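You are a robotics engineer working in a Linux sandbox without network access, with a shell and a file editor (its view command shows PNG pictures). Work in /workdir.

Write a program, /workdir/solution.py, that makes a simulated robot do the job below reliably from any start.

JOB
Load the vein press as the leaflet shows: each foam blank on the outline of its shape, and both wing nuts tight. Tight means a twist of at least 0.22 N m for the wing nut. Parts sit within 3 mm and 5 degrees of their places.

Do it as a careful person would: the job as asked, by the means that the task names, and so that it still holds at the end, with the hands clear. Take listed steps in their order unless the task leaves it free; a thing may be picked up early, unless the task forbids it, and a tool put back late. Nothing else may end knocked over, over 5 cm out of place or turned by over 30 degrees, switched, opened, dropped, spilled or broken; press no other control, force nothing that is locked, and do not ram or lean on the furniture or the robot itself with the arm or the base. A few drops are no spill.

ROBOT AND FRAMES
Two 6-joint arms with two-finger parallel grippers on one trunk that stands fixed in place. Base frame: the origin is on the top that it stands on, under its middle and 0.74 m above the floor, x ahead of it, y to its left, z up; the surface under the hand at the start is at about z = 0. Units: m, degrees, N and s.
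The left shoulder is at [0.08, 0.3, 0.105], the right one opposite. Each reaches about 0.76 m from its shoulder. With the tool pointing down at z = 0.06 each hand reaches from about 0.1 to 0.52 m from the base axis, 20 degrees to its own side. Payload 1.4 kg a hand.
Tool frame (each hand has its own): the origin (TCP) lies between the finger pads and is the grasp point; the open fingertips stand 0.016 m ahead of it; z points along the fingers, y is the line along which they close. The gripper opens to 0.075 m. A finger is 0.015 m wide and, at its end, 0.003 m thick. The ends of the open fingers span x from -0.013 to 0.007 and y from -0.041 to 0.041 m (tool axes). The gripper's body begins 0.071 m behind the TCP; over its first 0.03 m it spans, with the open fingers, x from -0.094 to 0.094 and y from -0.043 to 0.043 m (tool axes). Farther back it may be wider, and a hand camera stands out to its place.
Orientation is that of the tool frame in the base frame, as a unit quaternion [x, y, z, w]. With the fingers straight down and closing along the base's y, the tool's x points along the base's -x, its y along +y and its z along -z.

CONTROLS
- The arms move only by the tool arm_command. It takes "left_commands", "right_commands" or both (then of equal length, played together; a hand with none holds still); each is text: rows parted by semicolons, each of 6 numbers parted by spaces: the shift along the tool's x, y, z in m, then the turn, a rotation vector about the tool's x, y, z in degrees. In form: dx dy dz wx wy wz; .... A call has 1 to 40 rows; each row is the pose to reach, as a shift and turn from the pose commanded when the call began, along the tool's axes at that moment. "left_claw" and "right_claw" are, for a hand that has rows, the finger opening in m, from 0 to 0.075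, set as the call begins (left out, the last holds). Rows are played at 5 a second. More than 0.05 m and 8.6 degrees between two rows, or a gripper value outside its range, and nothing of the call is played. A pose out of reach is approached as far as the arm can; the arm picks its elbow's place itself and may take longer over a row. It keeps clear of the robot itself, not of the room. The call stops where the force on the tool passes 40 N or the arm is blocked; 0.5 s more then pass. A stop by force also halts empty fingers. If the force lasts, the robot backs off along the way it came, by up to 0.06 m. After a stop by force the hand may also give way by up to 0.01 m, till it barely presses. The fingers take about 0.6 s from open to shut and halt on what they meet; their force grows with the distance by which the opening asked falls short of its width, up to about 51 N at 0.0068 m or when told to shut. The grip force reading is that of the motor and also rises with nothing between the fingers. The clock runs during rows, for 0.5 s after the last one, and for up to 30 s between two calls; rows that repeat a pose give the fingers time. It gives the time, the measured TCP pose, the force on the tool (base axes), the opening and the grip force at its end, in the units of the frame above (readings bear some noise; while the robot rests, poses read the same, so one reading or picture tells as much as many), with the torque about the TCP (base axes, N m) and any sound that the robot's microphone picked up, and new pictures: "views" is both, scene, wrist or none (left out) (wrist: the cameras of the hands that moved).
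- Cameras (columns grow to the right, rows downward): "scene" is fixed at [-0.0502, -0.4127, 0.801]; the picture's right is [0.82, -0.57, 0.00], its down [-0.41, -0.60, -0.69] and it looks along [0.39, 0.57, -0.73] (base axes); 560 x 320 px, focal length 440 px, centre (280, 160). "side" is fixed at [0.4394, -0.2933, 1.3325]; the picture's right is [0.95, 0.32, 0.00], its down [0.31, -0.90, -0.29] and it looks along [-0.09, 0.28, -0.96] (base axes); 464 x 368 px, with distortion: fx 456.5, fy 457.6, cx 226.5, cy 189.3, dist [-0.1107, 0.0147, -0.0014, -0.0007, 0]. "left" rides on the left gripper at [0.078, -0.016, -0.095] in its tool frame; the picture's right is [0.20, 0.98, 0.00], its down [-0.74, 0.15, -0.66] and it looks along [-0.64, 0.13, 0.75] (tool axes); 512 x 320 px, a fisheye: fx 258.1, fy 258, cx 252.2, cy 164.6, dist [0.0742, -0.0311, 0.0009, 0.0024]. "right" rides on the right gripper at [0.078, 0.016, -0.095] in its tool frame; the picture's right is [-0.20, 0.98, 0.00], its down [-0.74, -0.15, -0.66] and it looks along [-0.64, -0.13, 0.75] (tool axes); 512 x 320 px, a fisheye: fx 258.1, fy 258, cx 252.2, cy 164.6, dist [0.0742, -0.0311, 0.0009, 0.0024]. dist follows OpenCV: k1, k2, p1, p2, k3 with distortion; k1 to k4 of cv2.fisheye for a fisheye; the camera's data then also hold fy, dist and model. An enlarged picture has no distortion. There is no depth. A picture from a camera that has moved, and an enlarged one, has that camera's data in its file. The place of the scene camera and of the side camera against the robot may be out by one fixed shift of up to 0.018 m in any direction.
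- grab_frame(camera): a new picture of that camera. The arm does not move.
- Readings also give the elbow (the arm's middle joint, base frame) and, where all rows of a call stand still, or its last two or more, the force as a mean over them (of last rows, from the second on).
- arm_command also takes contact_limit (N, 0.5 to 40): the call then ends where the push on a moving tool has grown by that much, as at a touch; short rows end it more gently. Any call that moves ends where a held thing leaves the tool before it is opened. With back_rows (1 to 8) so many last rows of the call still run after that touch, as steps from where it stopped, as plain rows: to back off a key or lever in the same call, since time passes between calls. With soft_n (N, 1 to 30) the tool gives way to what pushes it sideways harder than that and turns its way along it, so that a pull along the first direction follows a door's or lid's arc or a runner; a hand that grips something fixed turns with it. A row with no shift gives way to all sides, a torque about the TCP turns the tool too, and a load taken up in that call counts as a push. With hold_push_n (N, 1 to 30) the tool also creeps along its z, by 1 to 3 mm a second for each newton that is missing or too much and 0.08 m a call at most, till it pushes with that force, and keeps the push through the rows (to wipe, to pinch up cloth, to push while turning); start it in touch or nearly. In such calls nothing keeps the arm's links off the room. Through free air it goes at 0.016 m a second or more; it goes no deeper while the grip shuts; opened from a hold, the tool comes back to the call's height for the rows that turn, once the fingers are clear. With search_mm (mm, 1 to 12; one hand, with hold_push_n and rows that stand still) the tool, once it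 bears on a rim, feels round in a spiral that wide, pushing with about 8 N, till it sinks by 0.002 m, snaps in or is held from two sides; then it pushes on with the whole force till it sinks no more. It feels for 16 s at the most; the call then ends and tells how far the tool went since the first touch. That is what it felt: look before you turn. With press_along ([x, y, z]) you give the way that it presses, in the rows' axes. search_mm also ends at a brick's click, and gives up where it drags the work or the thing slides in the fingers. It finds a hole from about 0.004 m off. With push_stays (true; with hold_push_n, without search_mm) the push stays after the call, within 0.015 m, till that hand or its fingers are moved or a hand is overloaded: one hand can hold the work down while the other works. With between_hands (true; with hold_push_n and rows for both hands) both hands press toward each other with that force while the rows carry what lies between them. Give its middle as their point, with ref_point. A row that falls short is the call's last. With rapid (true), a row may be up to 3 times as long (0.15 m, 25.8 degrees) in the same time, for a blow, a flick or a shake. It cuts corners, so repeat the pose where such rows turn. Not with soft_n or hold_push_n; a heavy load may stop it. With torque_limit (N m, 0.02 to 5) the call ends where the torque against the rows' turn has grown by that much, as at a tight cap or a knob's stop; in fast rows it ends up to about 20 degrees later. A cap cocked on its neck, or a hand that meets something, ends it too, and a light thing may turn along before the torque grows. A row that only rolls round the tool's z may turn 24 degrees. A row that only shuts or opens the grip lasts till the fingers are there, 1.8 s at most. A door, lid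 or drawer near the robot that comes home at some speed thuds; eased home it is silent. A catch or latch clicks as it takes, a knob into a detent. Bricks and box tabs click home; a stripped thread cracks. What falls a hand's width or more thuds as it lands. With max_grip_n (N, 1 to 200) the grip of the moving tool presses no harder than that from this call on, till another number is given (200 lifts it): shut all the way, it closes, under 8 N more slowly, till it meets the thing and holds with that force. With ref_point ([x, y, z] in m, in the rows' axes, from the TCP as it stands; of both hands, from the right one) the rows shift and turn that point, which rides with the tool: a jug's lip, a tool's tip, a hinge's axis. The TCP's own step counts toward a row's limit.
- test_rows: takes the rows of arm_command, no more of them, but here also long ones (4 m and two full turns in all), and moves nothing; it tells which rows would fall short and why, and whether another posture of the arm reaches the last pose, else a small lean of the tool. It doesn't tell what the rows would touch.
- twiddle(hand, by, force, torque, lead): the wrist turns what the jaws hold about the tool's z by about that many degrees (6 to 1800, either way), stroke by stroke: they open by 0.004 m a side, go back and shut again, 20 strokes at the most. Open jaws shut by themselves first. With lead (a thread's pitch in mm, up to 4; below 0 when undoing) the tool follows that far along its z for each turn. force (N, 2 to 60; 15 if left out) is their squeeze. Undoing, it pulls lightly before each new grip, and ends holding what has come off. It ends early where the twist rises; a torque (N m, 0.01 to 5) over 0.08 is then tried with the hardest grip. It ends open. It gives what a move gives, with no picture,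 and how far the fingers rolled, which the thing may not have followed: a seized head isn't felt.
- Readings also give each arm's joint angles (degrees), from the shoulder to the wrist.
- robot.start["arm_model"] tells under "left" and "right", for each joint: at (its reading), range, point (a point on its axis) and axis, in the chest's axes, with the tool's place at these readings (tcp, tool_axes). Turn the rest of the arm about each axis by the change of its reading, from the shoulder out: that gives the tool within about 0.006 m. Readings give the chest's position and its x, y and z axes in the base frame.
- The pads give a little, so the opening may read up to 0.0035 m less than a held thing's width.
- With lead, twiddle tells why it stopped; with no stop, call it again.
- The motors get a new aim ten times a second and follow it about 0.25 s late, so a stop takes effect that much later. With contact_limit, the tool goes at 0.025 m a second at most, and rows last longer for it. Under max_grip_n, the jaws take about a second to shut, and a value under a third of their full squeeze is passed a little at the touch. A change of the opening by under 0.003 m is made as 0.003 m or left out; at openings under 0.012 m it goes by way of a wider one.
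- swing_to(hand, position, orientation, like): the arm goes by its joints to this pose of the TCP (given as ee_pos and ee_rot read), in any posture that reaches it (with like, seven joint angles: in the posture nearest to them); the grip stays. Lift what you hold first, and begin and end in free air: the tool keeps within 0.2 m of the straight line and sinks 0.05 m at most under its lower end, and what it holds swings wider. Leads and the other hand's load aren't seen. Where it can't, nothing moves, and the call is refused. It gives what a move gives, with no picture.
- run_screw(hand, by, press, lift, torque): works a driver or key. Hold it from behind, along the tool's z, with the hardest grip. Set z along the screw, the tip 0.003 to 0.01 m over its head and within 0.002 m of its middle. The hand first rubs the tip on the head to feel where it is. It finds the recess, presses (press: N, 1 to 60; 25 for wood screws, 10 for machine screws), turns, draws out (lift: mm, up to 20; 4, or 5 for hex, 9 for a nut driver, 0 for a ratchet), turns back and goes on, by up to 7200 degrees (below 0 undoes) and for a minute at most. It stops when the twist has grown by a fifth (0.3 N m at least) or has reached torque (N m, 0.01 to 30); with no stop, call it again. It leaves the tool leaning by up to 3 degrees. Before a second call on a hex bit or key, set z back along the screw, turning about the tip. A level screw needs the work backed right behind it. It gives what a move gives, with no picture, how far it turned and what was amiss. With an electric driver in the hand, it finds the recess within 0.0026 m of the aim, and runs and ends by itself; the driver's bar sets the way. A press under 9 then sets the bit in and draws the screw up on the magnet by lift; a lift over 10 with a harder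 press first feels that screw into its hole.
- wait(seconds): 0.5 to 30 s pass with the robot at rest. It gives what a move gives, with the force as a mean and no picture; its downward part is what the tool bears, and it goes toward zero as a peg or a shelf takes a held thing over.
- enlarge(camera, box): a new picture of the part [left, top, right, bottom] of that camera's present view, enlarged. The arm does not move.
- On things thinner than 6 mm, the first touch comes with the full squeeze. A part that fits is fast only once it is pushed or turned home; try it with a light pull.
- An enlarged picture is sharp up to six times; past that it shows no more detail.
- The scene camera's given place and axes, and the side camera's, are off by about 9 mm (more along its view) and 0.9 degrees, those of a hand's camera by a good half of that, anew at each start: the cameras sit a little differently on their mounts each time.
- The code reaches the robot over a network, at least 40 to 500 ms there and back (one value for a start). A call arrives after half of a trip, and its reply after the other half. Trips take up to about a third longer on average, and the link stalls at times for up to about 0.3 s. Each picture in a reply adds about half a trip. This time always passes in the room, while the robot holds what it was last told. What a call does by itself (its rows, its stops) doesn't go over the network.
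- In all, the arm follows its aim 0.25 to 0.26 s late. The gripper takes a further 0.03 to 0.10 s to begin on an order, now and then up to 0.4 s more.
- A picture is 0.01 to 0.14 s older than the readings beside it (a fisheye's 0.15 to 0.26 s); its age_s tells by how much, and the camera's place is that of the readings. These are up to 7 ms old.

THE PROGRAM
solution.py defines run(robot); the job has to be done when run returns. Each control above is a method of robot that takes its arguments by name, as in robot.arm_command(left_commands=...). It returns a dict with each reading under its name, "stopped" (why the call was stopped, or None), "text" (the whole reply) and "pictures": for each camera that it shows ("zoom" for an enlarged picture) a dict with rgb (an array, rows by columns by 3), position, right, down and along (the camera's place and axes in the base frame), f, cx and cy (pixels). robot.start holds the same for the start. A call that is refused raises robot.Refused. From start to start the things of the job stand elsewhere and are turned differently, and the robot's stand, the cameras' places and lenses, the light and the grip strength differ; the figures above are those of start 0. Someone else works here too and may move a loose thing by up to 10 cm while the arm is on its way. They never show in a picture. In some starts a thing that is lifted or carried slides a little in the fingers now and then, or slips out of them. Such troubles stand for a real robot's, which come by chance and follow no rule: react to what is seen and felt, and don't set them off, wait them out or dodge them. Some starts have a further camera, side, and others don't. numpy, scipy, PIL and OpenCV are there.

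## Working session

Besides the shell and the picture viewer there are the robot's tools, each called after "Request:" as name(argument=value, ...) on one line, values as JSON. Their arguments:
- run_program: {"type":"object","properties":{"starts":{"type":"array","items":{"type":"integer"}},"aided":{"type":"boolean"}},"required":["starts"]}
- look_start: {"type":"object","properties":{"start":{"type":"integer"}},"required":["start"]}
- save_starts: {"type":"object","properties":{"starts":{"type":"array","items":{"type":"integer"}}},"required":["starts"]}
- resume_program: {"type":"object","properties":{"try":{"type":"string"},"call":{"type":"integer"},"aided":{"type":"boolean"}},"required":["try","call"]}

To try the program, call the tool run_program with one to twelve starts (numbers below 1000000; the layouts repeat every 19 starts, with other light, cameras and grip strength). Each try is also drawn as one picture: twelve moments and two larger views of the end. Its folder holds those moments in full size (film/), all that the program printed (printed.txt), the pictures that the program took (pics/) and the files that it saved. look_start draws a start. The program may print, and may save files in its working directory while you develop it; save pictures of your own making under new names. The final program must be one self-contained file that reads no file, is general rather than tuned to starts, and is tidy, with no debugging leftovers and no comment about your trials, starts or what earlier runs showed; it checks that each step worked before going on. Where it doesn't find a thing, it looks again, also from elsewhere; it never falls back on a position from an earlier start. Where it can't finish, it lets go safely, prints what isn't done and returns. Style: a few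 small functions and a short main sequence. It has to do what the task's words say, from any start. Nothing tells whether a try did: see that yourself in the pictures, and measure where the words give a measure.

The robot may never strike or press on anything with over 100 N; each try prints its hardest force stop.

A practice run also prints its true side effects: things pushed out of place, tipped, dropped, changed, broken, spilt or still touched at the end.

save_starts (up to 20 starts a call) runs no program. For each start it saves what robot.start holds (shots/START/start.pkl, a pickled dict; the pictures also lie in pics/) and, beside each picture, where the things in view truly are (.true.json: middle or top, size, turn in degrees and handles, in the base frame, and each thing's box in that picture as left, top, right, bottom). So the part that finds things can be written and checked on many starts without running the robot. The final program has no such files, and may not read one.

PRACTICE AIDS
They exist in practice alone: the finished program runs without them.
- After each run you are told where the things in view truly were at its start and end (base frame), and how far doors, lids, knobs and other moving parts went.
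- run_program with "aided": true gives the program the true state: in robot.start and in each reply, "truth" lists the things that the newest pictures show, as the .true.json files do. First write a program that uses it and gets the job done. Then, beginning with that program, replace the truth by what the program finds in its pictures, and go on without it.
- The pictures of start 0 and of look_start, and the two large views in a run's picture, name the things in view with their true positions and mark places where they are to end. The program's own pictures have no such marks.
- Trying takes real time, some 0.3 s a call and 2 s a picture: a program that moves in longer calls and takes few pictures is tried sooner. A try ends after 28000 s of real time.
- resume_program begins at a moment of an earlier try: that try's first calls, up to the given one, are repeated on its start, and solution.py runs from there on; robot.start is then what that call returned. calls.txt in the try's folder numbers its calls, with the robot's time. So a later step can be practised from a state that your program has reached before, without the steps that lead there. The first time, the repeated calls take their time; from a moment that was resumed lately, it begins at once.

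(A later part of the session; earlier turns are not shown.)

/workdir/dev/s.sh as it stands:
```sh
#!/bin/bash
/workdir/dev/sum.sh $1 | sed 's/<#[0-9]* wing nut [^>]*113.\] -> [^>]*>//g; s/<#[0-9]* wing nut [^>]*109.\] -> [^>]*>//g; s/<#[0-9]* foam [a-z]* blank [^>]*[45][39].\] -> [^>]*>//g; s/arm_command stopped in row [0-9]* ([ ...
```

Request:
run_program(starts=[21,29,30,31,34,35], aided=true)

```text
start 21: the program ran to its end; ended at 1701 s after 864 calls; force stops 0; side effects: none; picture: runs/046_start21/film.png
truly, at the start (base frame, m): press base middle [0.33, 0.2, 0.056], turned -90.0 degrees; teal mould middle [0.365, 0.398, 0.016], turned 82.0 degrees; foam leaf blank middle [0.363, 0.029, 0.019], turned -90.0 degrees; cream mould middle [0.45, 0.415, 0.016], turned -90.0 degrees; foam petal blank middle [0.275, 0.03, 0.019], turned -90.0 degrees; blue mould middle [0.189, 0.428, 0.015], turned 21.0 degrees; clamp bar middle [0.455, 0.2, 0.016], turned -90.0 degrees; thick washer middle [0.45, 0.086, 0.014], turned -149.0 degrees; thick washer middle [0.45, -0.015, 0.014], turned 90.0 degrees; wing nut middle [0.219, -0.115, 0.018], turned 102.0 degrees; wing nut middle [0.353, -0.132, 0.008], turned 92.0 degrees; red plug middle [0.376, -0.309, 0.007], turned -90.0 degrees; red plug middle [0.376, -0.381, 0.007], turned -90.0 degrees; press work board middle [0.35, 0.2, 0.009], turned -90.0 degrees; red lead middle [0.267, -0.345, 0.003]; white plug middle [0.376, -0.458, 0.007], turned -90.0 degrees
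truly, at the end (base frame, m): press base middle [0.33, 0.201, 0.056], turned -90.0 degrees; teal mould middle [0.331, 0.201, 0.03], turned -90.0 degrees; foam leaf blank middle [0.329, 0.201, 0.038], turned -90.0 degrees; cream mould middle [0.331, 0.201, 0.047], turned -90.0 degrees; blue mould middle [0.331, 0.202, 0.063], turned -90.0 degrees; clamp bar middle [0.331, 0.202, 0.077], turned 90.0 degrees; thick washer middle [0.331, 0.131, 0.088], turned 77.0 degrees; thick washer middle [0.331, 0.271, 0.089], turned 99.0 degrees; wing nut middle [0.33, 0.131, 0.105], turned -81.0 degrees; wing nut middle [0.331, 0.271, 0.105], turned 157.0 degrees; red lead middle [0.267, -0.345, 0.003]; red plug middle [0.376, -0.381, 0.007], turned -90.0 degrees; red plug middle [0.376, -0.309, 0.007], turned -90.0 degrees; white plug middle [0.376, -0.458, 0.007], turned -90.0 degrees; press work board middle [0.35, 0.201, 0.009], turned -90.0 degrees; vein press leaflet middle [0.628, 0.202, 0.133], turned -90.0 degrees
The press is loaded and both wing nuts are tight.

start 29: the program ran to its end; ended at 1747 s after 888 calls; force stops 0; side effects: none; picture: runs/046_start29/film.png
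truly, at the start (base frame, m): press base middle [0.33, 0.1, 0.056], turned -90.0 degrees; teal mould middle [0.355, 0.315, 0.016], turned -90.0 degrees; foam leaf blank middle [0.363, -0.071, 0.019], turned -90.0 degrees; cream mould middle [0.45, 0.315, 0.016], turned -90.0 degrees; foam petal blank middle [0.275, -0.07, 0.019], turned -90.0 degrees; blue mould middle [0.214, 0.302, 0.016], turned 130.0 degrees; clamp bar middle [0.455, 0.1, 0.016], turned -90.0 degrees; thick washer middle [0.447, -0.025, 0.014], turned -10.0 degrees; thick washer middle [0.453, -0.102, 0.014], turned -169.0 degrees; wing nut middle [0.471, -0.19, 0.018], turned -147.0 degrees; wing nut middle [0.225, 0.035, 0.018], turned 170.0 degrees; red plug middle [0.376, -0.409, 0.007], turned -90.0 degrees; red plug middle [0.376, -0.481, 0.007], turned -90.0 degrees; red lead middle [0.267, -0.445, 0.003]; press work board middle [0.35, 0.1, 0.009], turned -90.0 degrees; vein press leaflet middle [0.613, 0.104, 0.133], turned -90.0 degrees
truly, at the end (base frame, m): press base middle [0.33, 0.1, 0.056], turned -90.0 degrees; teal mould middle [0.33, 0.1, 0.03], turned -90.0 degrees; foam leaf blank middle [0.329, 0.098, 0.038], turned -90.0 degrees; cream mould middle [0.33, 0.1, 0.047], turned -90.0 degrees; foam petal blank middle [0.33, 0.099, 0.055], turned -90.0 degrees; blue mould middle [0.331, 0.1, 0.063], turned -90.0 degrees; clamp bar middle [0.331, 0.1, 0.077], turned 90.0 degrees; thick washer middle [0.331, 0.17, 0.089], turned -56.0 degrees; thick washer middle [0.331, 0.03, 0.088], turned -176.0 degrees; wing nut middle [0.331, 0.17, 0.105], turned 98.0 degrees; wing nut middle [0.33, 0.03, 0.105], turned -66.0 degrees; red lead middle [0.267, -0.445, 0.003]; red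 plug middle [0.376, -0.409, 0.007], turned -90.0 degrees; red plug middle [0.376, -0.481, 0.007], turned -90.0 degrees; white plug middle [0.376, -0.558, 0.007], turned -90.0 degrees; press work board middle [0.35, 0.1, 0.009], turned -90.0 degrees
The press is loaded and both wing nuts are tight.

start 30: the program ran to its end; ended at 2146 s after 954 calls; force stops 0; side effects: none; picture: runs/046_start30/film.png
truly, at the start (base frame, m): press base middle [0.33, 0.1, 0.056], turned -90.0 degrees; teal mould middle [0.355, 0.315, 0.016], turned -90.0 degrees; foam leaf blank middle [0.363, -0.071, 0.019], turned -90.0 degrees; cream mould middle [0.45, 0.315, 0.016], turned -90.0 degrees; foam petal blank middle [0.275, -0.07, 0.019], turned -90.0 degrees; blue mould middle [0.206, 0.128, 0.016], turned 101.0 degrees; clamp bar middle [0.455, 0.1, 0.016], turned -90.0 degrees; thick washer middle [0.423, -0.02, 0.014], turned 11.0 degrees; thick washer middle [0.406, 0.057, 0.014], turned -54.0 degrees; wing nut middle [0.454, -0.174, 0.018], turned 33.0 degrees; wing nut middle [0.248, 0.005, 0.018], turned -173.0 degrees; red plug middle [0.376, -0.409, 0.007], turned -90.0 degrees; red plug middle [0.376, -0.481, 0.007], turned -90.0 degrees; press work board middle [0.35, 0.1, 0.009], turned -90.0 degrees; red lead middle [0.267, -0.445, 0.003]; white plug middle [0.376, -0.558, 0.007], turned -90.0 degrees
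truly, at the end (base frame, m): press base middle [0.33, 0.101, 0.056], turned -91.0 degrees; teal mould middle [0.331, 0.101, 0.03], turned -91.0 degrees; foam leaf blank middle [0.33, 0.1, 0.038], turned -90.0 degrees; cream mould middle [0.331, 0.1, 0.047], turned -91.0 degrees; foam petal blank middle [0.331, 0.1, 0.055], turned -91.0 degrees; blue mould middle [0.331, 0.101, 0.063], turned -91.0 degrees; clamp bar middle [0.33, 0.101, 0.077], turned -91.0 degrees; thick washer middle [0.331, 0.171, 0.089], turned 35.0 degrees; thick washer middle [0.33, 0.031, 0.088], turned -17.0 degrees; wing nut middle [0.331, 0.171, 0.105], turned 82.0 degrees; wing nut middle [0.329, 0.031, 0.105], turned -66.0 degrees; red lead middle [0.267, -0.445, 0.003]; red plug middle [0.376, -0.409, 0.007], turned -90.0 degrees; red plug middle [0.376, -0.481, 0.007], turned -90.0 degrees; white plug middle [0.376, -0.558, 0.007], turned -90.0 degrees; press work board middle [0.35, 0.1, 0.009], turned -90.0 degrees
The press is loaded and both wing nuts are tight.

start 31: the program ran to its end; ended at 2229 s after 1018 calls; force stops 0; side effects: none; picture: runs/046_start31/film.png
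truly, at the start (base frame, m): press base middle [0.33, 0.25, 0.056], turned -90.0 degrees; teal mould middle [0.355, 0.465, 0.016], turned -90.0 degrees; foam leaf blank middle [0.363, 0.079, 0.019], turned -90.0 degrees; cream mould middle [0.45, 0.465, 0.016], turned -90.0 degrees; foam petal blank middle [0.275, 0.08, 0.019], turned -90.0 degrees; blue mould middle [0.221, 0.49, 0.016], turned 102.0 degrees; clamp bar middle [0.426, 0.254, 0.016], turned -102.0 degrees; thick washer middle [0.414, 0.124, 0.014], turned 108.0 degrees; thick washer middle [0.452, 0.128, 0.014], turned -6.0 degrees; wing nut middle [0.187, -0.049, 0.008], turned -30.0 degrees; wing nut middle [0.256, -0.037, 0.017], turned 109.0 degrees; red plug middle [0.376, -0.259, 0.007], turned -90.0 degrees; red plug middle [0.376, -0.331, 0.007], turned -90.0 degrees; press work board middle [0.35, 0.25, 0.009], turned -90.0 degrees; white plug middle [0.376, -0.408, 0.007], turned -90.0 degrees; red lead middle [0.267, -0.295, 0.003]
truly, at the end (base frame, m): press base middle [0.33, 0.25, 0.056], turned -90.0 degrees; teal mould middle [0.33, 0.25, 0.03], turned -90.0 degrees; foam leaf blank middle [0.328, 0.248, 0.038], turned -91.0 degrees; cream mould middle [0.331, 0.251, 0.047], turned -90.0 degrees; foam petal blank middle [0.331, 0.251, 0.055], turned -90.0 degrees; blue mould middle [0.33, 0.25, 0.063], turned -91.0 degrees; clamp bar middle [0.331, 0.251, 0.077], turned -90.0 degrees; thick washer middle [0.33, 0.18, 0.088], turned 14.0 degrees; thick washer middle [0.331, 0.32, 0.089], turned 11.0 degrees; wing nut middle [0.33, 0.32, 0.105], turned -173.0 degrees; wing nut middle [0.33, 0.18, 0.105], turned -69.0 degrees; red lead middle [0.267, -0.295, 0.003]; white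 plug middle [0.376, -0.408, 0.007], turned -90.0 degrees; red plug middle [0.376, -0.331, 0.007], turned -90.0 degrees; red plug middle [0.376, -0.259, 0.007], turned -90.0 degrees; press work board middle [0.35, 0.25, 0.009], turned -90.0 degrees
The press is loaded and both wing nuts are tight.

start 34: the program ran to its end; ended at 1940 s after 862 calls; force stops 0; side effects: none; picture: runs/046_start34/film.png
truly, at the start (base frame, m): press base middle [0.33, 0.2, 0.056], turned -90.0 degrees; teal mould middle [0.355, 0.415, 0.016], turned -90.0 degrees; foam leaf blank middle [0.363, 0.029, 0.019], turned -90.0 degrees; cream mould middle [0.45, 0.415, 0.016], turned -90.0 degrees; foam petal blank middle [0.275, 0.03, 0.019], turned -90.0 degrees; blue mould middle [0.221, 0.468, 0.016], turned 169.0 degrees; clamp bar middle [0.443, 0.169, 0.016], turned 94.0 degrees; thick washer middle [0.45, 0.045, 0.014], turned 90.0 degrees; thick washer middle [0.45, -0.015, 0.014], turned 90.0 degrees; wing nut middle [0.247, 0.235, 0.018], turned -92.0 degrees; wing nut middle [0.238, -0.049, 0.018], turned -27.0 degrees; red plug middle [0.376, -0.309, 0.007], turned -90.0 degrees; press work board middle [0.35, 0.2, 0.009], turned -90.0 degrees; red plug middle [0.376, -0.381, 0.007], turned -90.0 degrees; red lead middle [0.267, -0.345, 0.003]; white plug middle [0.376, -0.458, 0.007], turned -90.0 degrees
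truly, at the end (base frame, m): press base middle [0.33, 0.2, 0.056], turned -91.0 degrees; teal mould middle [0.331, 0.199, 0.03], turned -91.0 degrees; foam leaf blank middle [0.329, 0.198, 0.038], turned -91.0 degrees; cream mould middle [0.33, 0.199, 0.047], turned -91.0 degrees; foam petal blank middle [0.331, 0.199, 0.055], turned -90.0 degrees; blue mould middle [0.33, 0.2, 0.063], turned -91.0 degrees; clamp bar middle [0.331, 0.2, 0.077], turned -91.0 degrees; thick washer middle [0.329, 0.13, 0.088], turned 71.0 degrees; thick washer middle [0.33, 0.27, 0.089], turned 103.0 degrees; wing nut middle [0.329, 0.13, 0.105], turned -69.0 degrees; wing nut middle [0.331, 0.27, 0.105], turned -74.0 degrees; red lead middle [0.267, -0.345, 0.003]; red plug middle [0.376, -0.381, 0.007], turned -90.0 degrees; white plug middle [0.376, -0.458, 0.007], turned -90.0 degrees; red plug middle [0.376, -0.309, 0.007], turned -90.0 degrees; press work board middle [0.35, 0.2, 0.009], turned -90.0 degrees
The press is loaded and both wing nuts are tight.

start 35: the program ran to its end; ended at 1996 s after 863 calls; force stops 0; side effects: none; picture: runs/046_start35/film.png
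truly, at the start (base frame, m): press base middle [0.33, 0.2, 0.056], turned -90.0 degrees; teal mould middle [0.355, 0.415, 0.016], turned -90.0 degrees; foam leaf blank middle [0.363, 0.029, 0.019], turned -90.0 degrees; cream mould middle [0.45, 0.415, 0.016], turned -90.0 degrees; foam petal blank middle [0.275, 0.03, 0.019], turned -90.0 degrees; blue mould middle [0.259, 0.436, 0.016], turned 105.0 degrees; clamp bar middle [0.448, 0.163, 0.016], turned 106.0 degrees; thick washer middle [0.432, 0.03, 0.014], turned 54.0 degrees; thick washer middle [0.45, -0.015, 0.014], turned 90.0 degrees; wing nut middle [0.206, 0.063, 0.018], turned 62.0 degrees; wing nut middle [0.42, -0.104, 0.018], turned -37.0 degrees; red plug middle [0.376, -0.309, 0.007], turned -90.0 degrees; red plug middle [0.376, -0.381, 0.007], turned -90.0 degrees; press work board middle [0.35, 0.2, 0.009], turned -90.0 degrees; red lead middle [0.267, -0.345, 0.003]; white plug middle [0.376, -0.458, 0.007], turned -90.0 degrees
truly, at the end (base frame, m): press base middle [0.33, 0.2, 0.056], turned -90.0 degrees; teal mould middle [0.33, 0.2, 0.03], turned -90.0 degrees; foam leaf blank middle [0.329, 0.199, 0.038], turned -90.0 degrees; cream mould middle [0.331, 0.2, 0.047], turned -91.0 degrees; foam petal blank middle [0.332, 0.2, 0.055], turned -91.0 degrees; blue mould middle [0.331, 0.2, 0.063], turned -91.0 degrees; clamp bar middle [0.331, 0.2, 0.077], turned -90.0 degrees; thick washer middle [0.33, 0.13, 0.088], turned 44.0 degrees; thick washer middle [0.331, 0.27, 0.089], turned 4.0 degrees; wing nut middle [0.329, 0.13, 0.105], turned -91.0 degrees; wing nut middle [0.331, 0.27, 0.106], turned -6.0 degrees; red lead middle [0.267, -0.345, 0.003]; red plug middle [0.376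, -0.381, 0.007], turned -90.0 degrees; red plug middle [0.376, -0.309, 0.007], turned -90.0 degrees; white plug middle [0.376, -0.458, 0.007], turned -90.0 degrees; press work board middle [0.35, 0.2, 0.009], turned -90.0 degrees
The press is loaded and both wing nuts are tight.
```

```bash
cd /workdir && ls runs | tail -5 && dev/s.sh 046 | head -150; wc -l src/*.py
```

```text
046_start29
046_start30
046_start31
046_start34
046_start35
=== 046_start21 OK.
 teal:l leaf:l [ 0.1 -0.7 -0.  -0.4  0.2  1.2] cream:l petal:l [-0.  -0.3 -0.8 -0.3 -0.3  0.4] blue:l~~~~ clamp:l washer:l washer:l wing:l> wing:l> wing:l  wing:r>
  !!(519) the wing nut is not where it was
 wing:r> wing:l   tight@84.3(0.59)  tight@84.9(0.56) tight@84.5(0.62)
END calls 864 t 1701.2 real 1388
=== 046_start29 OK.
 teal:l leaf:l [ 0.  -0.2 -0.1  1.4  0.8  0.6] cream:l petal:l {164 left} blue:l clamp:l <#244 clamp bar [455. 100. 16.] -> [432. 157. 16.] -89.0 0>
  !!(247) the clamp bar is not where it was
 clamp:l washer:l
  !!(312) the fingers do not get round the washer
 washer:l washer:r wing:l>
  !!(400) out of reach
 wing:l> wing:l 
  !!(524) the wing nut does not show on its post
  !!(541) the wing nut does not show on its post
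 wing:l> wing:l   tight@84.4(0.53)   tight@85.0(0.52) tight@84.5(0.58)
END calls 888 t 1746.9 real 1416
=== 046_start30 OK.
 teal:l leaf:r {97 left}
  !!(97) the held thing left the tool
 leaf:l [ 0.1 -0.1  0.2  0.3  0.8  0.5] cream:l <#162 cream mould [450. 315. 16.] -> [394. 310. 16.] -91.0 0> <#163 cream mould [394. 310. 16.] -> [375. 308. 16.] -91.0 0>
  !!(166) the cream mould is not where it was
 cream:l petal:l {231 left} blue:l~~~~ clamp:l washer:l washer:l wing:r> wing:r> wing:l  wing:l> wing:l   tight@84.3(0.53)  tight@85.1(0.52) tight@84.6(0.51)
END calls 954 t 2145.6 real 1648
=== 046_start31 OK.
 teal:l leaf:l [ 0.  -0.5 -0.2  0.9  0.1  0.9] cream:l petal:l {197 left} blue:l clamp:l washer:l washer:l wing:r>
  !!(381) the fingers do not get round the wing nut
 wing:r>
  !!(405) the fingers do not get round the wing nut
 wing:r> wing:r> {465 left}
  !!(465) the held thing left the tool
 wing:l> wing:l  wing:l>
  !!(620) the wing nut needs another hold
 wing:l>
  !!(667) the wing nut is not where it was put
 wing:r> wing:l   tight@84.3(0.51)  tight@85.0(0.55) tight@84.4(0.56)
END calls 1018 t 2229.2 real 1616
=== 046_start34 OK.
 teal:l~~~ leaf:l [ 0.2 -0.3 -0.5  0.4  0.4  0.9] cream:l petal:l {166 left} blue:l clamp:l washer:l washer:l wing:r> wing:l  wing:l> wing:r> wing:l   tight@84.4(0.56)  tight@84.8(0.5) tight@84.4(0.55)
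END calls 862 t 1940.0 real 1518
=== 046_start35 OK.
 teal:l leaf:l [ 0.1 -0.   0.1  0.2  1.4  0.4] cream:l petal:l [-0.1 -0.1 -0.1  0.1  1.1 -0. ] blue:l clamp:l washer:l washer:l wing:r> wing:l  wing:r>
  !!(492) the wing nut is not where it was
 wing:r> wing:l   tight@84.7(0.57) tight@84.9(0.59) tight@84.6(0.51)
END calls 863 t 1995.4 real 1528
  147 src/a_geom.py
   77 src/b_parts.py
  155 src/c_see.py
   72 src/d_belief.py
   65 src/e_chain.py
  173 src/f_arm.py
  277 src/g_scene.py
  212 src/h_move.py
  196 src/i_hold.py
  280 src/j_job.py
  125 src/k_nuts.py
   78 src/l_main.py
 1857 total
```

```bash
cd /workdir && cat dev/build.py && cat src/a_geom.py src/b_parts.py src/c_see.py
```

```text
"""Concatenates src into a self-contained solution.py without the dev calls."""
import glob,re,sys
s=''.join(open(f).read() for f in sorted(glob.glob('/workdir/src/[a-z]_*.py')))
s=re.sub(r'return dump\(.*\)\n','return\n',s)
s=re.sub(r'^ *(say|report|dump|stock|trace\.append)\(.*\)\n','',s,flags=re.M)
s=re.sub(r'^ *trace = \[\]\n','',s,flags=re.M)
assert not re.search(r'\b(say|report|dump|stock|UNITS|trace)\b(?!\()|(?<![\w.])(say|report|dump|stock)\(',re.sub(r'""".*?"""|np\.trace','',s,flags=re.S)),'leftover'
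compile(s,'solution.py','exec')
open(sys.argv[1] if len(sys.argv)>1 else '/workdir/solution.py','w').write(s)
print(s.count('\n'),'lines')
import itertools
import math
from collections import namedtuple
from contextlib import suppress

import cv2
import numpy as np
from scipy.spatial import ConvexHull
from scipy.spatial.transform import Rotation

MM, DEG = 1e-3, math.pi / 180
inv, norm = np.linalg.inv, np.linalg.norm


# ---------------------------------------------------------------- poses

def pose(twist):
    """The 4 x 4 pose for a rotation vector followed by a position."""
    T = np.eye(4)
    T[:3, :3] = cv2.Rodrigues(np.array(twist[:3], float))[0]
    T[:3, 3] = twist[3:]
    return T


def twist_of(T):
    return np.r_[Rotation.from_matrix(T[:3, :3]).as_rotvec(), T[:3, 3]]


def shift(x=0.0, y=0.0, z=0.0):
    T = np.eye(4)
    T[:3, 3] = x, y, z
    return T


def turn(axis, angle):
    i, j = {"x": (1, 2), "y": (2, 0), "z": (0, 1)}[axis]
    T = np.eye(4)
    T[i, i] = T[j, j] = math.cos(angle)
    T[j, i] = math.sin(angle)
    T[i, j] = -T[j, i]
    return T


def carry(T, points):
    return np.asarray(points) @ T[:3, :3].T + T[:3, 3]


def adjoint(T):
    """Takes a twist in the frame T to the frame in which T is given."""
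    A = np.zeros((6, 6))
    A[:3, :3] = A[3:, 3:] = T[:3, :3]
    A[3:, :3] = np.cross(T[:3, 3], T[:3, :3].T).T
    return A


def heading(T):
    return math.atan2(T[1, 0], T[0, 0])


def unit(v):
    return v / (norm(v, axis=-1, keepdims=True) + 1e-12)


DOWN = turn("y", math.pi)


# ---------------------------------------------------------------- shapes

def edge(a, b, face1, face2):
    """Points along an edge: each with its stretch of the edge and the normals of the two faces."""
    n = int(np.clip(round(norm(b - a) / (2 * MM)), 1, 40))
    return [(a + (b - a) * (i + 0.5) / n, (b - a) / n, face1, face2) for i in range(n)]


def rim(x, y, radius, height):
    """The same for both mouths of a round hole."""
    return [(np.array([x + radius * u, y + radius * v, z]) * MM, np.array([-v, u, 0]) * radius * 0.4 * MM,
             (0, 0, up), (0, 0, up)) for u, v in ring(1, 16) for z, up in ((0, -1), (height, 1))]


class Shape:
    """A union of convex bodies, given by their corners in mm, with round holes (x, y, radius, height)."""

    def __init__(self, *bodies, holes=()):
        planes, edges = [], []
        for corners in bodies:
            hull = ConvexHull(np.asarray(corners, float) * MM)
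            planes.append(hull.equations[np.unique(hull.equations.round(5) + 0.0, axis=0, return_index=True)[1]])
            for (i, k), j in np.ndenumerate(hull.neighbors):
                faces = hull.equations[[i, j], :3]
                if i < j and faces[0] @ faces[1] < 0.99999:
                    edges += edge(*hull.points[np.delete(hull.simplices[i], k)], *faces)
        self.planes = np.concatenate(planes)
        self.firsts = np.cumsum([0] + [len(p) for p in planes[:-1]])
        self.corners = np.concatenate(bodies) * MM
        edges = np.array(edges)
        points = np.r_[self.corners, edges[:, 0]]
        self.cloud = points[np.unique((points / (3 * MM)).round(), axis=0, return_index=True)[1]]
        self.middle = (points.min(0) + points.max(0)) / 2
        self.radius = norm(points - self.middle, axis=1).max()
        aside = (edges[:, 2] - edges[:, 3]) * 0.3 * MM
        bare = np.minimum(self.distance(edges[:, 0] + aside), self.distance(edges[:, 0] - aside)) > -1e-6
        self.edges = np.concatenate([edges[bare]] + [rim(*hole) for hole in holes])

    def top_only(self):
        """The same shape, to be matched by its top face alone."""
        top = self.edges[self.edges[:, 0, 2] > self.corners[:, 2].max() - 1e-6]
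        sides = top[:, 2:, 2] < 0.5
        top[:, 2:][sides] = top[:, 2:][sides] * 0.01 - [0, 0, 1]
        self.edges = top
        return self

    def squashed(self, along, width):
        """The same convex shape, pressed to that width along a direction."""
        share = max(0, 1 - width / np.ptp(self.corners @ along))
        return Shape((self.corners - share * np.outer((self.corners - self.middle) @ along, along)) / MM)

    def distance(self, points):
        """How far the points are outside, at the least."""
        heights = self.planes[:, :3] @ points.T + self.planes[:, 3:]
        return np.maximum.reduceat(heights, self.firsts).min(0)

    def hides(self, eye, points, grow):
        """Which of the points lie behind the shape, grown by that much."""
        room = grow - self.planes[:, 3:] - self.planes[:, :3] @ eye[:, None]
        rate = self.planes[:, :3] @ (points - eye).T
        reach = room / np.where(rate == 0, 1e-12, rate)
        enter = np.maximum.reduceat(np.where(rate < 0, reach, 0), self.firsts)
        leave = np.minimum.reduceat(np.where(rate >= 0, reach, 1), self.firsts)
        return (np.maximum(enter, 0) < np.minimum(leave, 1)).any(0)


def ring(radius, n=24, x=0.0, y=0.0):
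    angles = np.arange(n) * 2 * math.pi / n
    return np.c_[x + radius * np.cos(angles), y + radius * np.sin(angles)]


def box(xs, ys, zs):
    return np.array(list(itertools.product(xs, ys, zs)), float)


def prism(outline, *heights):
    return np.array([(x, y, z) for x, y in outline for z in heights])


def lathe(*profile, x=0.0, y=0.0, n=24):
    return np.concatenate([prism(ring(radius, n, x, y), z) for radius, z in profile])


# ---------------------------------------------------------------- the parts, in mm, each standing on its z = 0

def blank(*half_widths):
    return Shape(prism([(x, side * y) for x, y in zip(STATIONS, half_widths) for side in (1, -1)], 0, 3))


def slab(length, width, height):
    return box((-length / 2, length / 2), (-width / 2, width / 2), (0, height))


def finger(side):
    """A finger in the tool's axes, with its pad at y = 0; only its last 50 mm are matched with pictures."""
    cuts = [box((x, 7), (side * inner, side * outer), (z,)) for z, x, inner, outer in (
        (16, -4, 0, 2.8), (2.6, -16.2, 0, 5.2), (-11.2, -28.6, 0.8, 7.6), (-39, -54.1, 2.6, 19.2),
        (-47, -70, 3, 24), (-52, -92, 3, 27), (-66, -92, 3, 27))]
    shape = Shape(*[np.r_[a, b] for a, b in zip(cuts, cuts[1:])])
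    shape.edges = shape.edges[shape.edges[:, 0, 2] > -34 * MM]
    return shape


FINGERS = finger(1), finger(-1)
PALM = Shape(box((-96, 13), (-48, 48), (-60, -95)))
WRIST = Shape(box((-96, -12), (-32, 32), (-95, -135)), lathe((85, -135), (85, -205), x=-44, n=8),
              box((-12, 90), (-25, 25), (-111, -129)),
              [(x, y, z) for x, z in ((66, -104), (85, -88), (107, -115), (88, -132)) for y in (-32, 32)])
POSTS, KEY = (-70, 70), (-54, 18)
POST_HOLES = [(x, 0, 4.6, 14) for x in POSTS]
WING = [(7, 2), (19.8, 9), (21.3, 20.2), (20.3, 22.4), (18.1, 23.8), (14, 23.8), (11.7, 22.8), (7, 12.1)]
STATIONS = (-44, -40, -35, -28, -20, -12, -4, 4, 12, 20, 28, 35, 40, 44)

BOARD = Shape(slab(640, 300, 9))
RODS = [lathe((4, 12), (4, 93), (3, 94), x=x, n=16) for x in POSTS]
PLATE, STUDS = Shape(slab(190, 80, 12)), Shape(*RODS)
BASE = Shape(slab(190, 80, 12), lathe((3, 10), (3, 59), (1, 62), x=KEY[0], y=KEY[1], n=16), *RODS)
MOULD = Shape(slab(170, 56, 14), holes=POST_HOLES + [(*KEY, 3.6, 14)])
PALE_MOULD = Shape(slab(170, 56, 14), holes=POST_HOLES + [(*KEY, 3.6, 14)]).top_only()
BAR = Shape(slab(170, 32, 14), holes=POST_HOLES).top_only()
LEAF = blank(1.4, 7.5, 12.1, 16.7, 20, 21.8, 21.9, 20.7, 18.4, 15.3, 11.4, 7.4, 4.3, 1.4)
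PETAL = blank(1.4, 3.7, 6.4, 9.9, 13.8, 17.3, 20.4, 22.8, 24, 23.7, 21.4, 17.1, 11.8, 1.4)
WASHER = Shape(lathe((10.4, 0), (11, 0.6), (11, 8.4), (10.4, 9)))
NUT = Shape(lathe((8, 0), (8.5, 0.5), (8.5, 12.5), (8, 13)),
            *[[(side * x, y, z) for x, z in WING for y in (-1.9, 1.9)] for side in (1, -1)], holes=[(0, 0, 4.5, 13)])
SLABS, KEYED, BLANKS = (MOULD, PALE_MOULD, BAR), (BASE, MOULD, PALE_MOULD), (LEAF, PETAL)

TABLE = Shape(box((-900, 900), (-900, 900), (-200, 0)))
BACKDROP = Shape([(x, y, z) for x, z in ((4, 0), (135, 280), (300, 280), (300, 0)) for y in (-400, 400)],
                 *[box((-60, 300), (side * 460, side * 900), (0, 270)) for side in (1, -1)])
STANDS = Shape(*[lathe((4, 9), (4, 17), x=x, y=-275, n=8) for x in (-179, -249)],
               *[box((x - 11, x + 11), (-202, -138), (9, 17)) for x in (-135, -225)])
UNSEEN = Shape(box((0, 900), (-900, 900), (0, 125)), box((440, 900), (-900, 900), (0, 280)))
MAST = Shape(lathe((60, 0), (60, 45), (42, 90), x=5, n=12), np.r_[lathe((32, 60), x=5, n=8), lathe((32, 700), x=-100, n=8)])
SHOULDER = Shape(lathe((75, 0), (52, 40), (52, 110), n=12))
UPPER_ARM = Shape(lathe((54, -40), (54, 200), n=12))
HAND_ENDS = np.r_[FINGERS[0].cloud + [0, 0.0375, 0], FINGERS[1].cloud - [0, 0.0375, 0],
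                  Shape(box((66, 107), (-32, 32), (-88, -132))).cloud]

BOARD_TOP, STAND_TOP, POST_TOP, HOVER = 9 * MM, 17 * MM, 94 * MM, 45 * MM
SEAT, PITCH, FIRST_TURN, ASKEW, WINGS_CLEAR = 85 * MM, 1.25 * MM, 140 * DEG, 22 * DEG, 59 * MM
SNUG, TWIST, WRIST_STIFFNESS = 0.2, 0.5, 0.14 / DEG
UPRIGHT = np.eye(4)
LYING = shift(z=8.5 * MM) @ turn("x", 90 * DEG) @ shift(z=-12 * MM)
ON_WINGS = shift(z=7.6 * MM) @ turn("x", 120 * DEG) @ shift(z=-12 * MM)

# Colours against the board's, as ranges of log(red / green), log(green / blue) and log(brightness).
TAN = (-0.06, 0.07), (-0.09, 0.12), (-1.0, 0.6)
SLATE = (-0.45, -0.17), (-0.65, -0.33), (-1.4, -0.02)
TEAL = (-1.5, -0.35), (-0.5, 0.1), (-1.5, 0.5)
CREAM = (-0.19, -0.03), (-0.25, -0.06), (-0.7, 0.8)
BLUE = (-1.0, -0.2), (-1.4, -0.52), (-1.5, 0.5)
SILVER = (-0.27, -0.09), (-0.5, -0.23), (-0.45, 1.0)
STEEL = (-0.35, -0.03), (-0.55, -0.12), (-1.6, 1.0)
GREEN = (-3.0, -0.6), (0.05, 2.0), (-2.0, 0.3)
RED = (0.7, 3.5), (-1.5, 0.1), (-2.0, 0.3)
BLACK = (-0.35, 0.08), (-0.55, 0.0), (-3.5, -0.62)
GOLD = (-0.15, 0.6), (0.15, 3.0), (-2.0, 0.8)


# ---------------------------------------------------------------- pictures

class Picture:
    """A hand camera's picture, fisheye or enlarged; points are given in the camera's own axes."""

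    def __init__(self, data, tan=None):
        self.rgb = np.asarray(data["rgb"], np.float32)
        self.size = np.array(self.rgb.shape[1::-1])
        self.f = np.array([data["f"], data.get("fy", data["f"])])
        self.centre = np.array([data["cx"], data["cy"]]) - 0.5
        self.bend = np.r_[data["dist"][3::-1], 1.0] if data.get("model") == "fisheye" else None
        self.tan = self.board_colour(tan)

    def board_colour(self, known):
        """The board's colour, by which all others are judged."""
        logs = np.log(self.rgb.reshape(-1, 3)[::7] + 4)
        red, yellow = logs[:, 0] - logs[:, 1], logs[:, 1] - logs[:, 2]
        tan = (red > 0.03) & (red < 0.35) & (yellow > 0.2) & (yellow < 0.6) & (logs[:, 1] > 4.2)
        if tan.mean() > 0.08:
            return np.median(logs[tan], 0)
        return np.log([190, 160, 112]) if known is None else known

    def project(self, points):
        if self.bend is None:
            return points[:, :2] / np.maximum(points[:, 2:], 1e-4) * self.f + self.centre
        angle = np.arctan2(norm(points[:, :2], axis=1), points[:, 2])
        radius = angle * np.polyval(self.bend, np.minimum(angle ** 2, 2))
        return unit(points[:, :2]) * radius[:, None] * self.f + self.centre

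    def rays(self, pixels):
        flat = (pixels - self.centre) / self.f
        if self.bend is None:
            return np.c_[flat, np.ones(len(flat))]
        radius = angle = norm(flat, axis=1)
        for _ in range(4):
            angle = radius / np.polyval(self.bend, angle ** 2)
        return np.c_[unit(flat) * np.sin(angle)[:, None], np.cos(angle)]

    def shows(self, points, border=3):
        pixels = self.project(points)
        return (points[:, 2] > 0.02) & (pixels > border).all(1) & (pixels < self.size - 1 - border).all(1)

    def at(self, pixels):
        return cv2.remap(self.rgb, pixels.astype(np.float32), None, cv2.INTER_LINEAR, borderMode=cv2.BORDER_REPLICATE)

    def likeness(self, rgb, colour):
        """From 0 to 1: how well the samples lie within the colour's ranges."""
        red, green, blue = np.moveaxis(np.log(rgb + 4) - self.tan, -1, 0)
        inside = [np.minimum(value - low, high - value) / soft for value, (low, high), soft in
                  zip((red - green, green - blue, (red + green + blue) / 3), colour, (0.05, 0.07, 0.25))]
        return np.clip(0.5 + np.min(inside, 0), 0, 1)


def visible_edges(picture, shape, T, others):
    """The shape's edge points that the camera sees, and which of them lie on its outline."""
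    eye = inv(T)[:3, 3]
    edges = shape.edges
    front = np.einsum("nkj,nj->nk", edges[:, 2:], eye - edges[:, 0]) > 0
    bend = np.einsum("nj,nj->n", edges[:, 2], edges[:, 3])
    outline = front[:, 0] != front[:, 1]
    keep = outline | front.all(1) & ((bend < 0.8) | (bend == 1))
    keep[keep] = picture.shows(carry(T, edges[keep, 0]))
    keep[keep] = ~shape.hides(eye, edges[keep, 0], -0.1 * MM)
    for other, place, grow in others:
        into = inv(place) @ T
        points = edges[keep, 0] + unit(eye - edges[keep, 0]) * 2 * MM
        keep[keep] = ~other.hides(carry(into, eye), carry(into, points), grow)
    return edges[keep], outline[keep]


def visible_pieces(picture, pieces, T, others):
    """The same for a body of several pieces (shape, colour, place), with the colour's ranges for each point."""
    found = []
    for piece in pieces:
        shape, colour, at = piece
        rest = [(other[0], T @ other[2], 0.3 * MM) for other in pieces if other is not piece]
        edges, outline = visible_edges(picture, shape, T @ at, [*others, *rest])
        edges = edges @ at[:3, :3].T
        edges[:, 0] += at[:3, 3]
        found.append((edges, outline, np.broadcast_to(colour, (len(edges), 3, 2))))
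    edges, outline, colours = map(np.concatenate, zip(*found))
    return edges, outline, colours.transpose(1, 2, 0)[..., None]


def edge_slopes(picture, edges, T):
    """For edge points: pixels, outward normals, lengths in pixels, and how a twist of the thing moves them outward."""
    points = carry(T, edges[:, 0])
    pixels = picture.project(points)
    flow = np.stack([picture.project(points + step) - pixels for step in T[:3, :3].T * 1e-5], 2) / 1e-5
    along = np.einsum("nij,nj->ni", flow, edges[:, 1])
    normals = unit(along[:, ::-1] * [1, -1])
    slopes = np.einsum("ni,nij->nj", normals, flow)
    side = np.where(np.einsum("nj,nkj->n", slopes, edges[:, 2:]) < 0, -1, 1)[:, None]
    return pixels, normals * side, norm(along, axis=1), np.c_[np.cross(edges[:, 0], slopes), slopes] * side


def seek_edges(picture, pixels, normals, outline, colour, reach):
    """How far along its normal each edge shows in the picture, and how well it suits the colour."""
    step = np.maximum(0.75, reach / 8)
    offsets = np.outer(step, np.arange(-11, 12))
    grid = pixels[:, None] + normals[:, None] * offsets[..., None]
    across = normals[:, None, ::-1] * [1, -1]
    rgb = (picture.at(grid) + picture.at(grid + across) + picture.at(grid - across)) / 3
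    contrast = norm(rgb[:, 2:] - rgb[:, :-2], axis=2)
    like = picture.likeness(rgb, colour)
    inner, outer = np.maximum(like[:, :-6], like[:, 1:-5]), like[:, 6:]
    suits = np.where(outline[:, None], inner * (1 - 0.8 * outer), np.maximum(inner, outer))
    before, here, after, offsets = contrast[:, 1:-3], contrast[:, 2:-2], contrast[:, 3:-1], offsets[:, 3:-3]
    merit = ((here >= before) & (here > after) & (here > 9)) * np.sqrt(here) * (0.15 + suits)
    merit = merit * np.exp(-(offsets / reach[:, None]) ** 2)
    best = np.arange(len(pixels)), merit.argmax(1)
    peak = 0.5 * (before - after)[best] / np.minimum((before - 2 * here + after)[best], -1e-6)
    return offsets[best] + peak * step, np.where(merit[best] > 0, 0.15 + suits[best], 0)


def least_share(found, lengths, normals):
    """The share of the edges that was found, across that way in the picture where it is least."""
    few = 0.04 * lengths.sum() * np.eye(2)
    hits, total = (normals.T * weights @ normals + few for weights in (lengths * found, lengths))
    return np.linalg.eigvals(inv(total) @ hits).real.min()


def fit_shape(picture, pieces, T, spread, others=()):
    """Moves a body from the pose T, with that covariance, onto the picture's edges.

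    Gives the pose, the picture's information about a further twist (matrix and vector),
    and the share of the outline that was found; None if too little is in view.
    """
    start, stiffness = T, inv(spread)
    for step in range(12):
        if step % 3 == 0:
            edges, outline, colour = visible_pieces(picture, pieces, T, others)
        if outline.sum() < 8:
            return None
        pixels, normals, lengths, slopes = edge_slopes(picture, edges, T)
        scale = np.median(norm(slopes[:, 3:], axis=1))
        noise = math.hypot(0.35, (0.12 if len(pieces) < 3 else 0.25) * MM * scale)
        reach = 2.5 * np.sqrt(np.einsum("ni,ij,nj->n", slopes, spread, slopes))
        reach = np.maximum(np.minimum(reach, min(0.02, 0.6 * pieces[0][0].radius) * scale) * 0.65 ** step, 5 * noise)
        gaps, suits = seek_edges(picture, pixels, normals, outline, colour, reach)
        share = lengths / lengths.sum() * min(lengths.sum() / 8, 25) * np.where(outline, 1, 0.5)
        away, twist = twist_of(inv(start) @ T), np.zeros(6)
        for width in (reach, reach / 2, np.maximum(reach / 4, 1.5 * noise)):
            weights = share * np.minimum(2 * suits, 1) / (1 + ((gaps - slopes @ twist) / width) ** 2) ** 2 / noise ** 2
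            matrix, vector = slopes.T * weights @ slopes, slopes.T @ (weights * gaps)
            twist = np.linalg.solve(matrix + stiffness, vector - stiffness @ away)
        T = T @ pose(twist)
        if reach.max() == 5 * noise and np.abs(slopes @ twist).max() < 0.5 * noise:
            break
    found = (np.abs(gaps - slopes @ twist) < 2.5 * noise) * np.minimum(2.5 * suits, 1)
    telling = outline | (edges[:, 2] == edges[:, 3]).all(1)
    quality = min(np.average(found[outline], weights=lengths[outline]), 0.25 + least_share(found, lengths * telling, normals))
    return T, matrix, vector - matrix @ twist, quality
```

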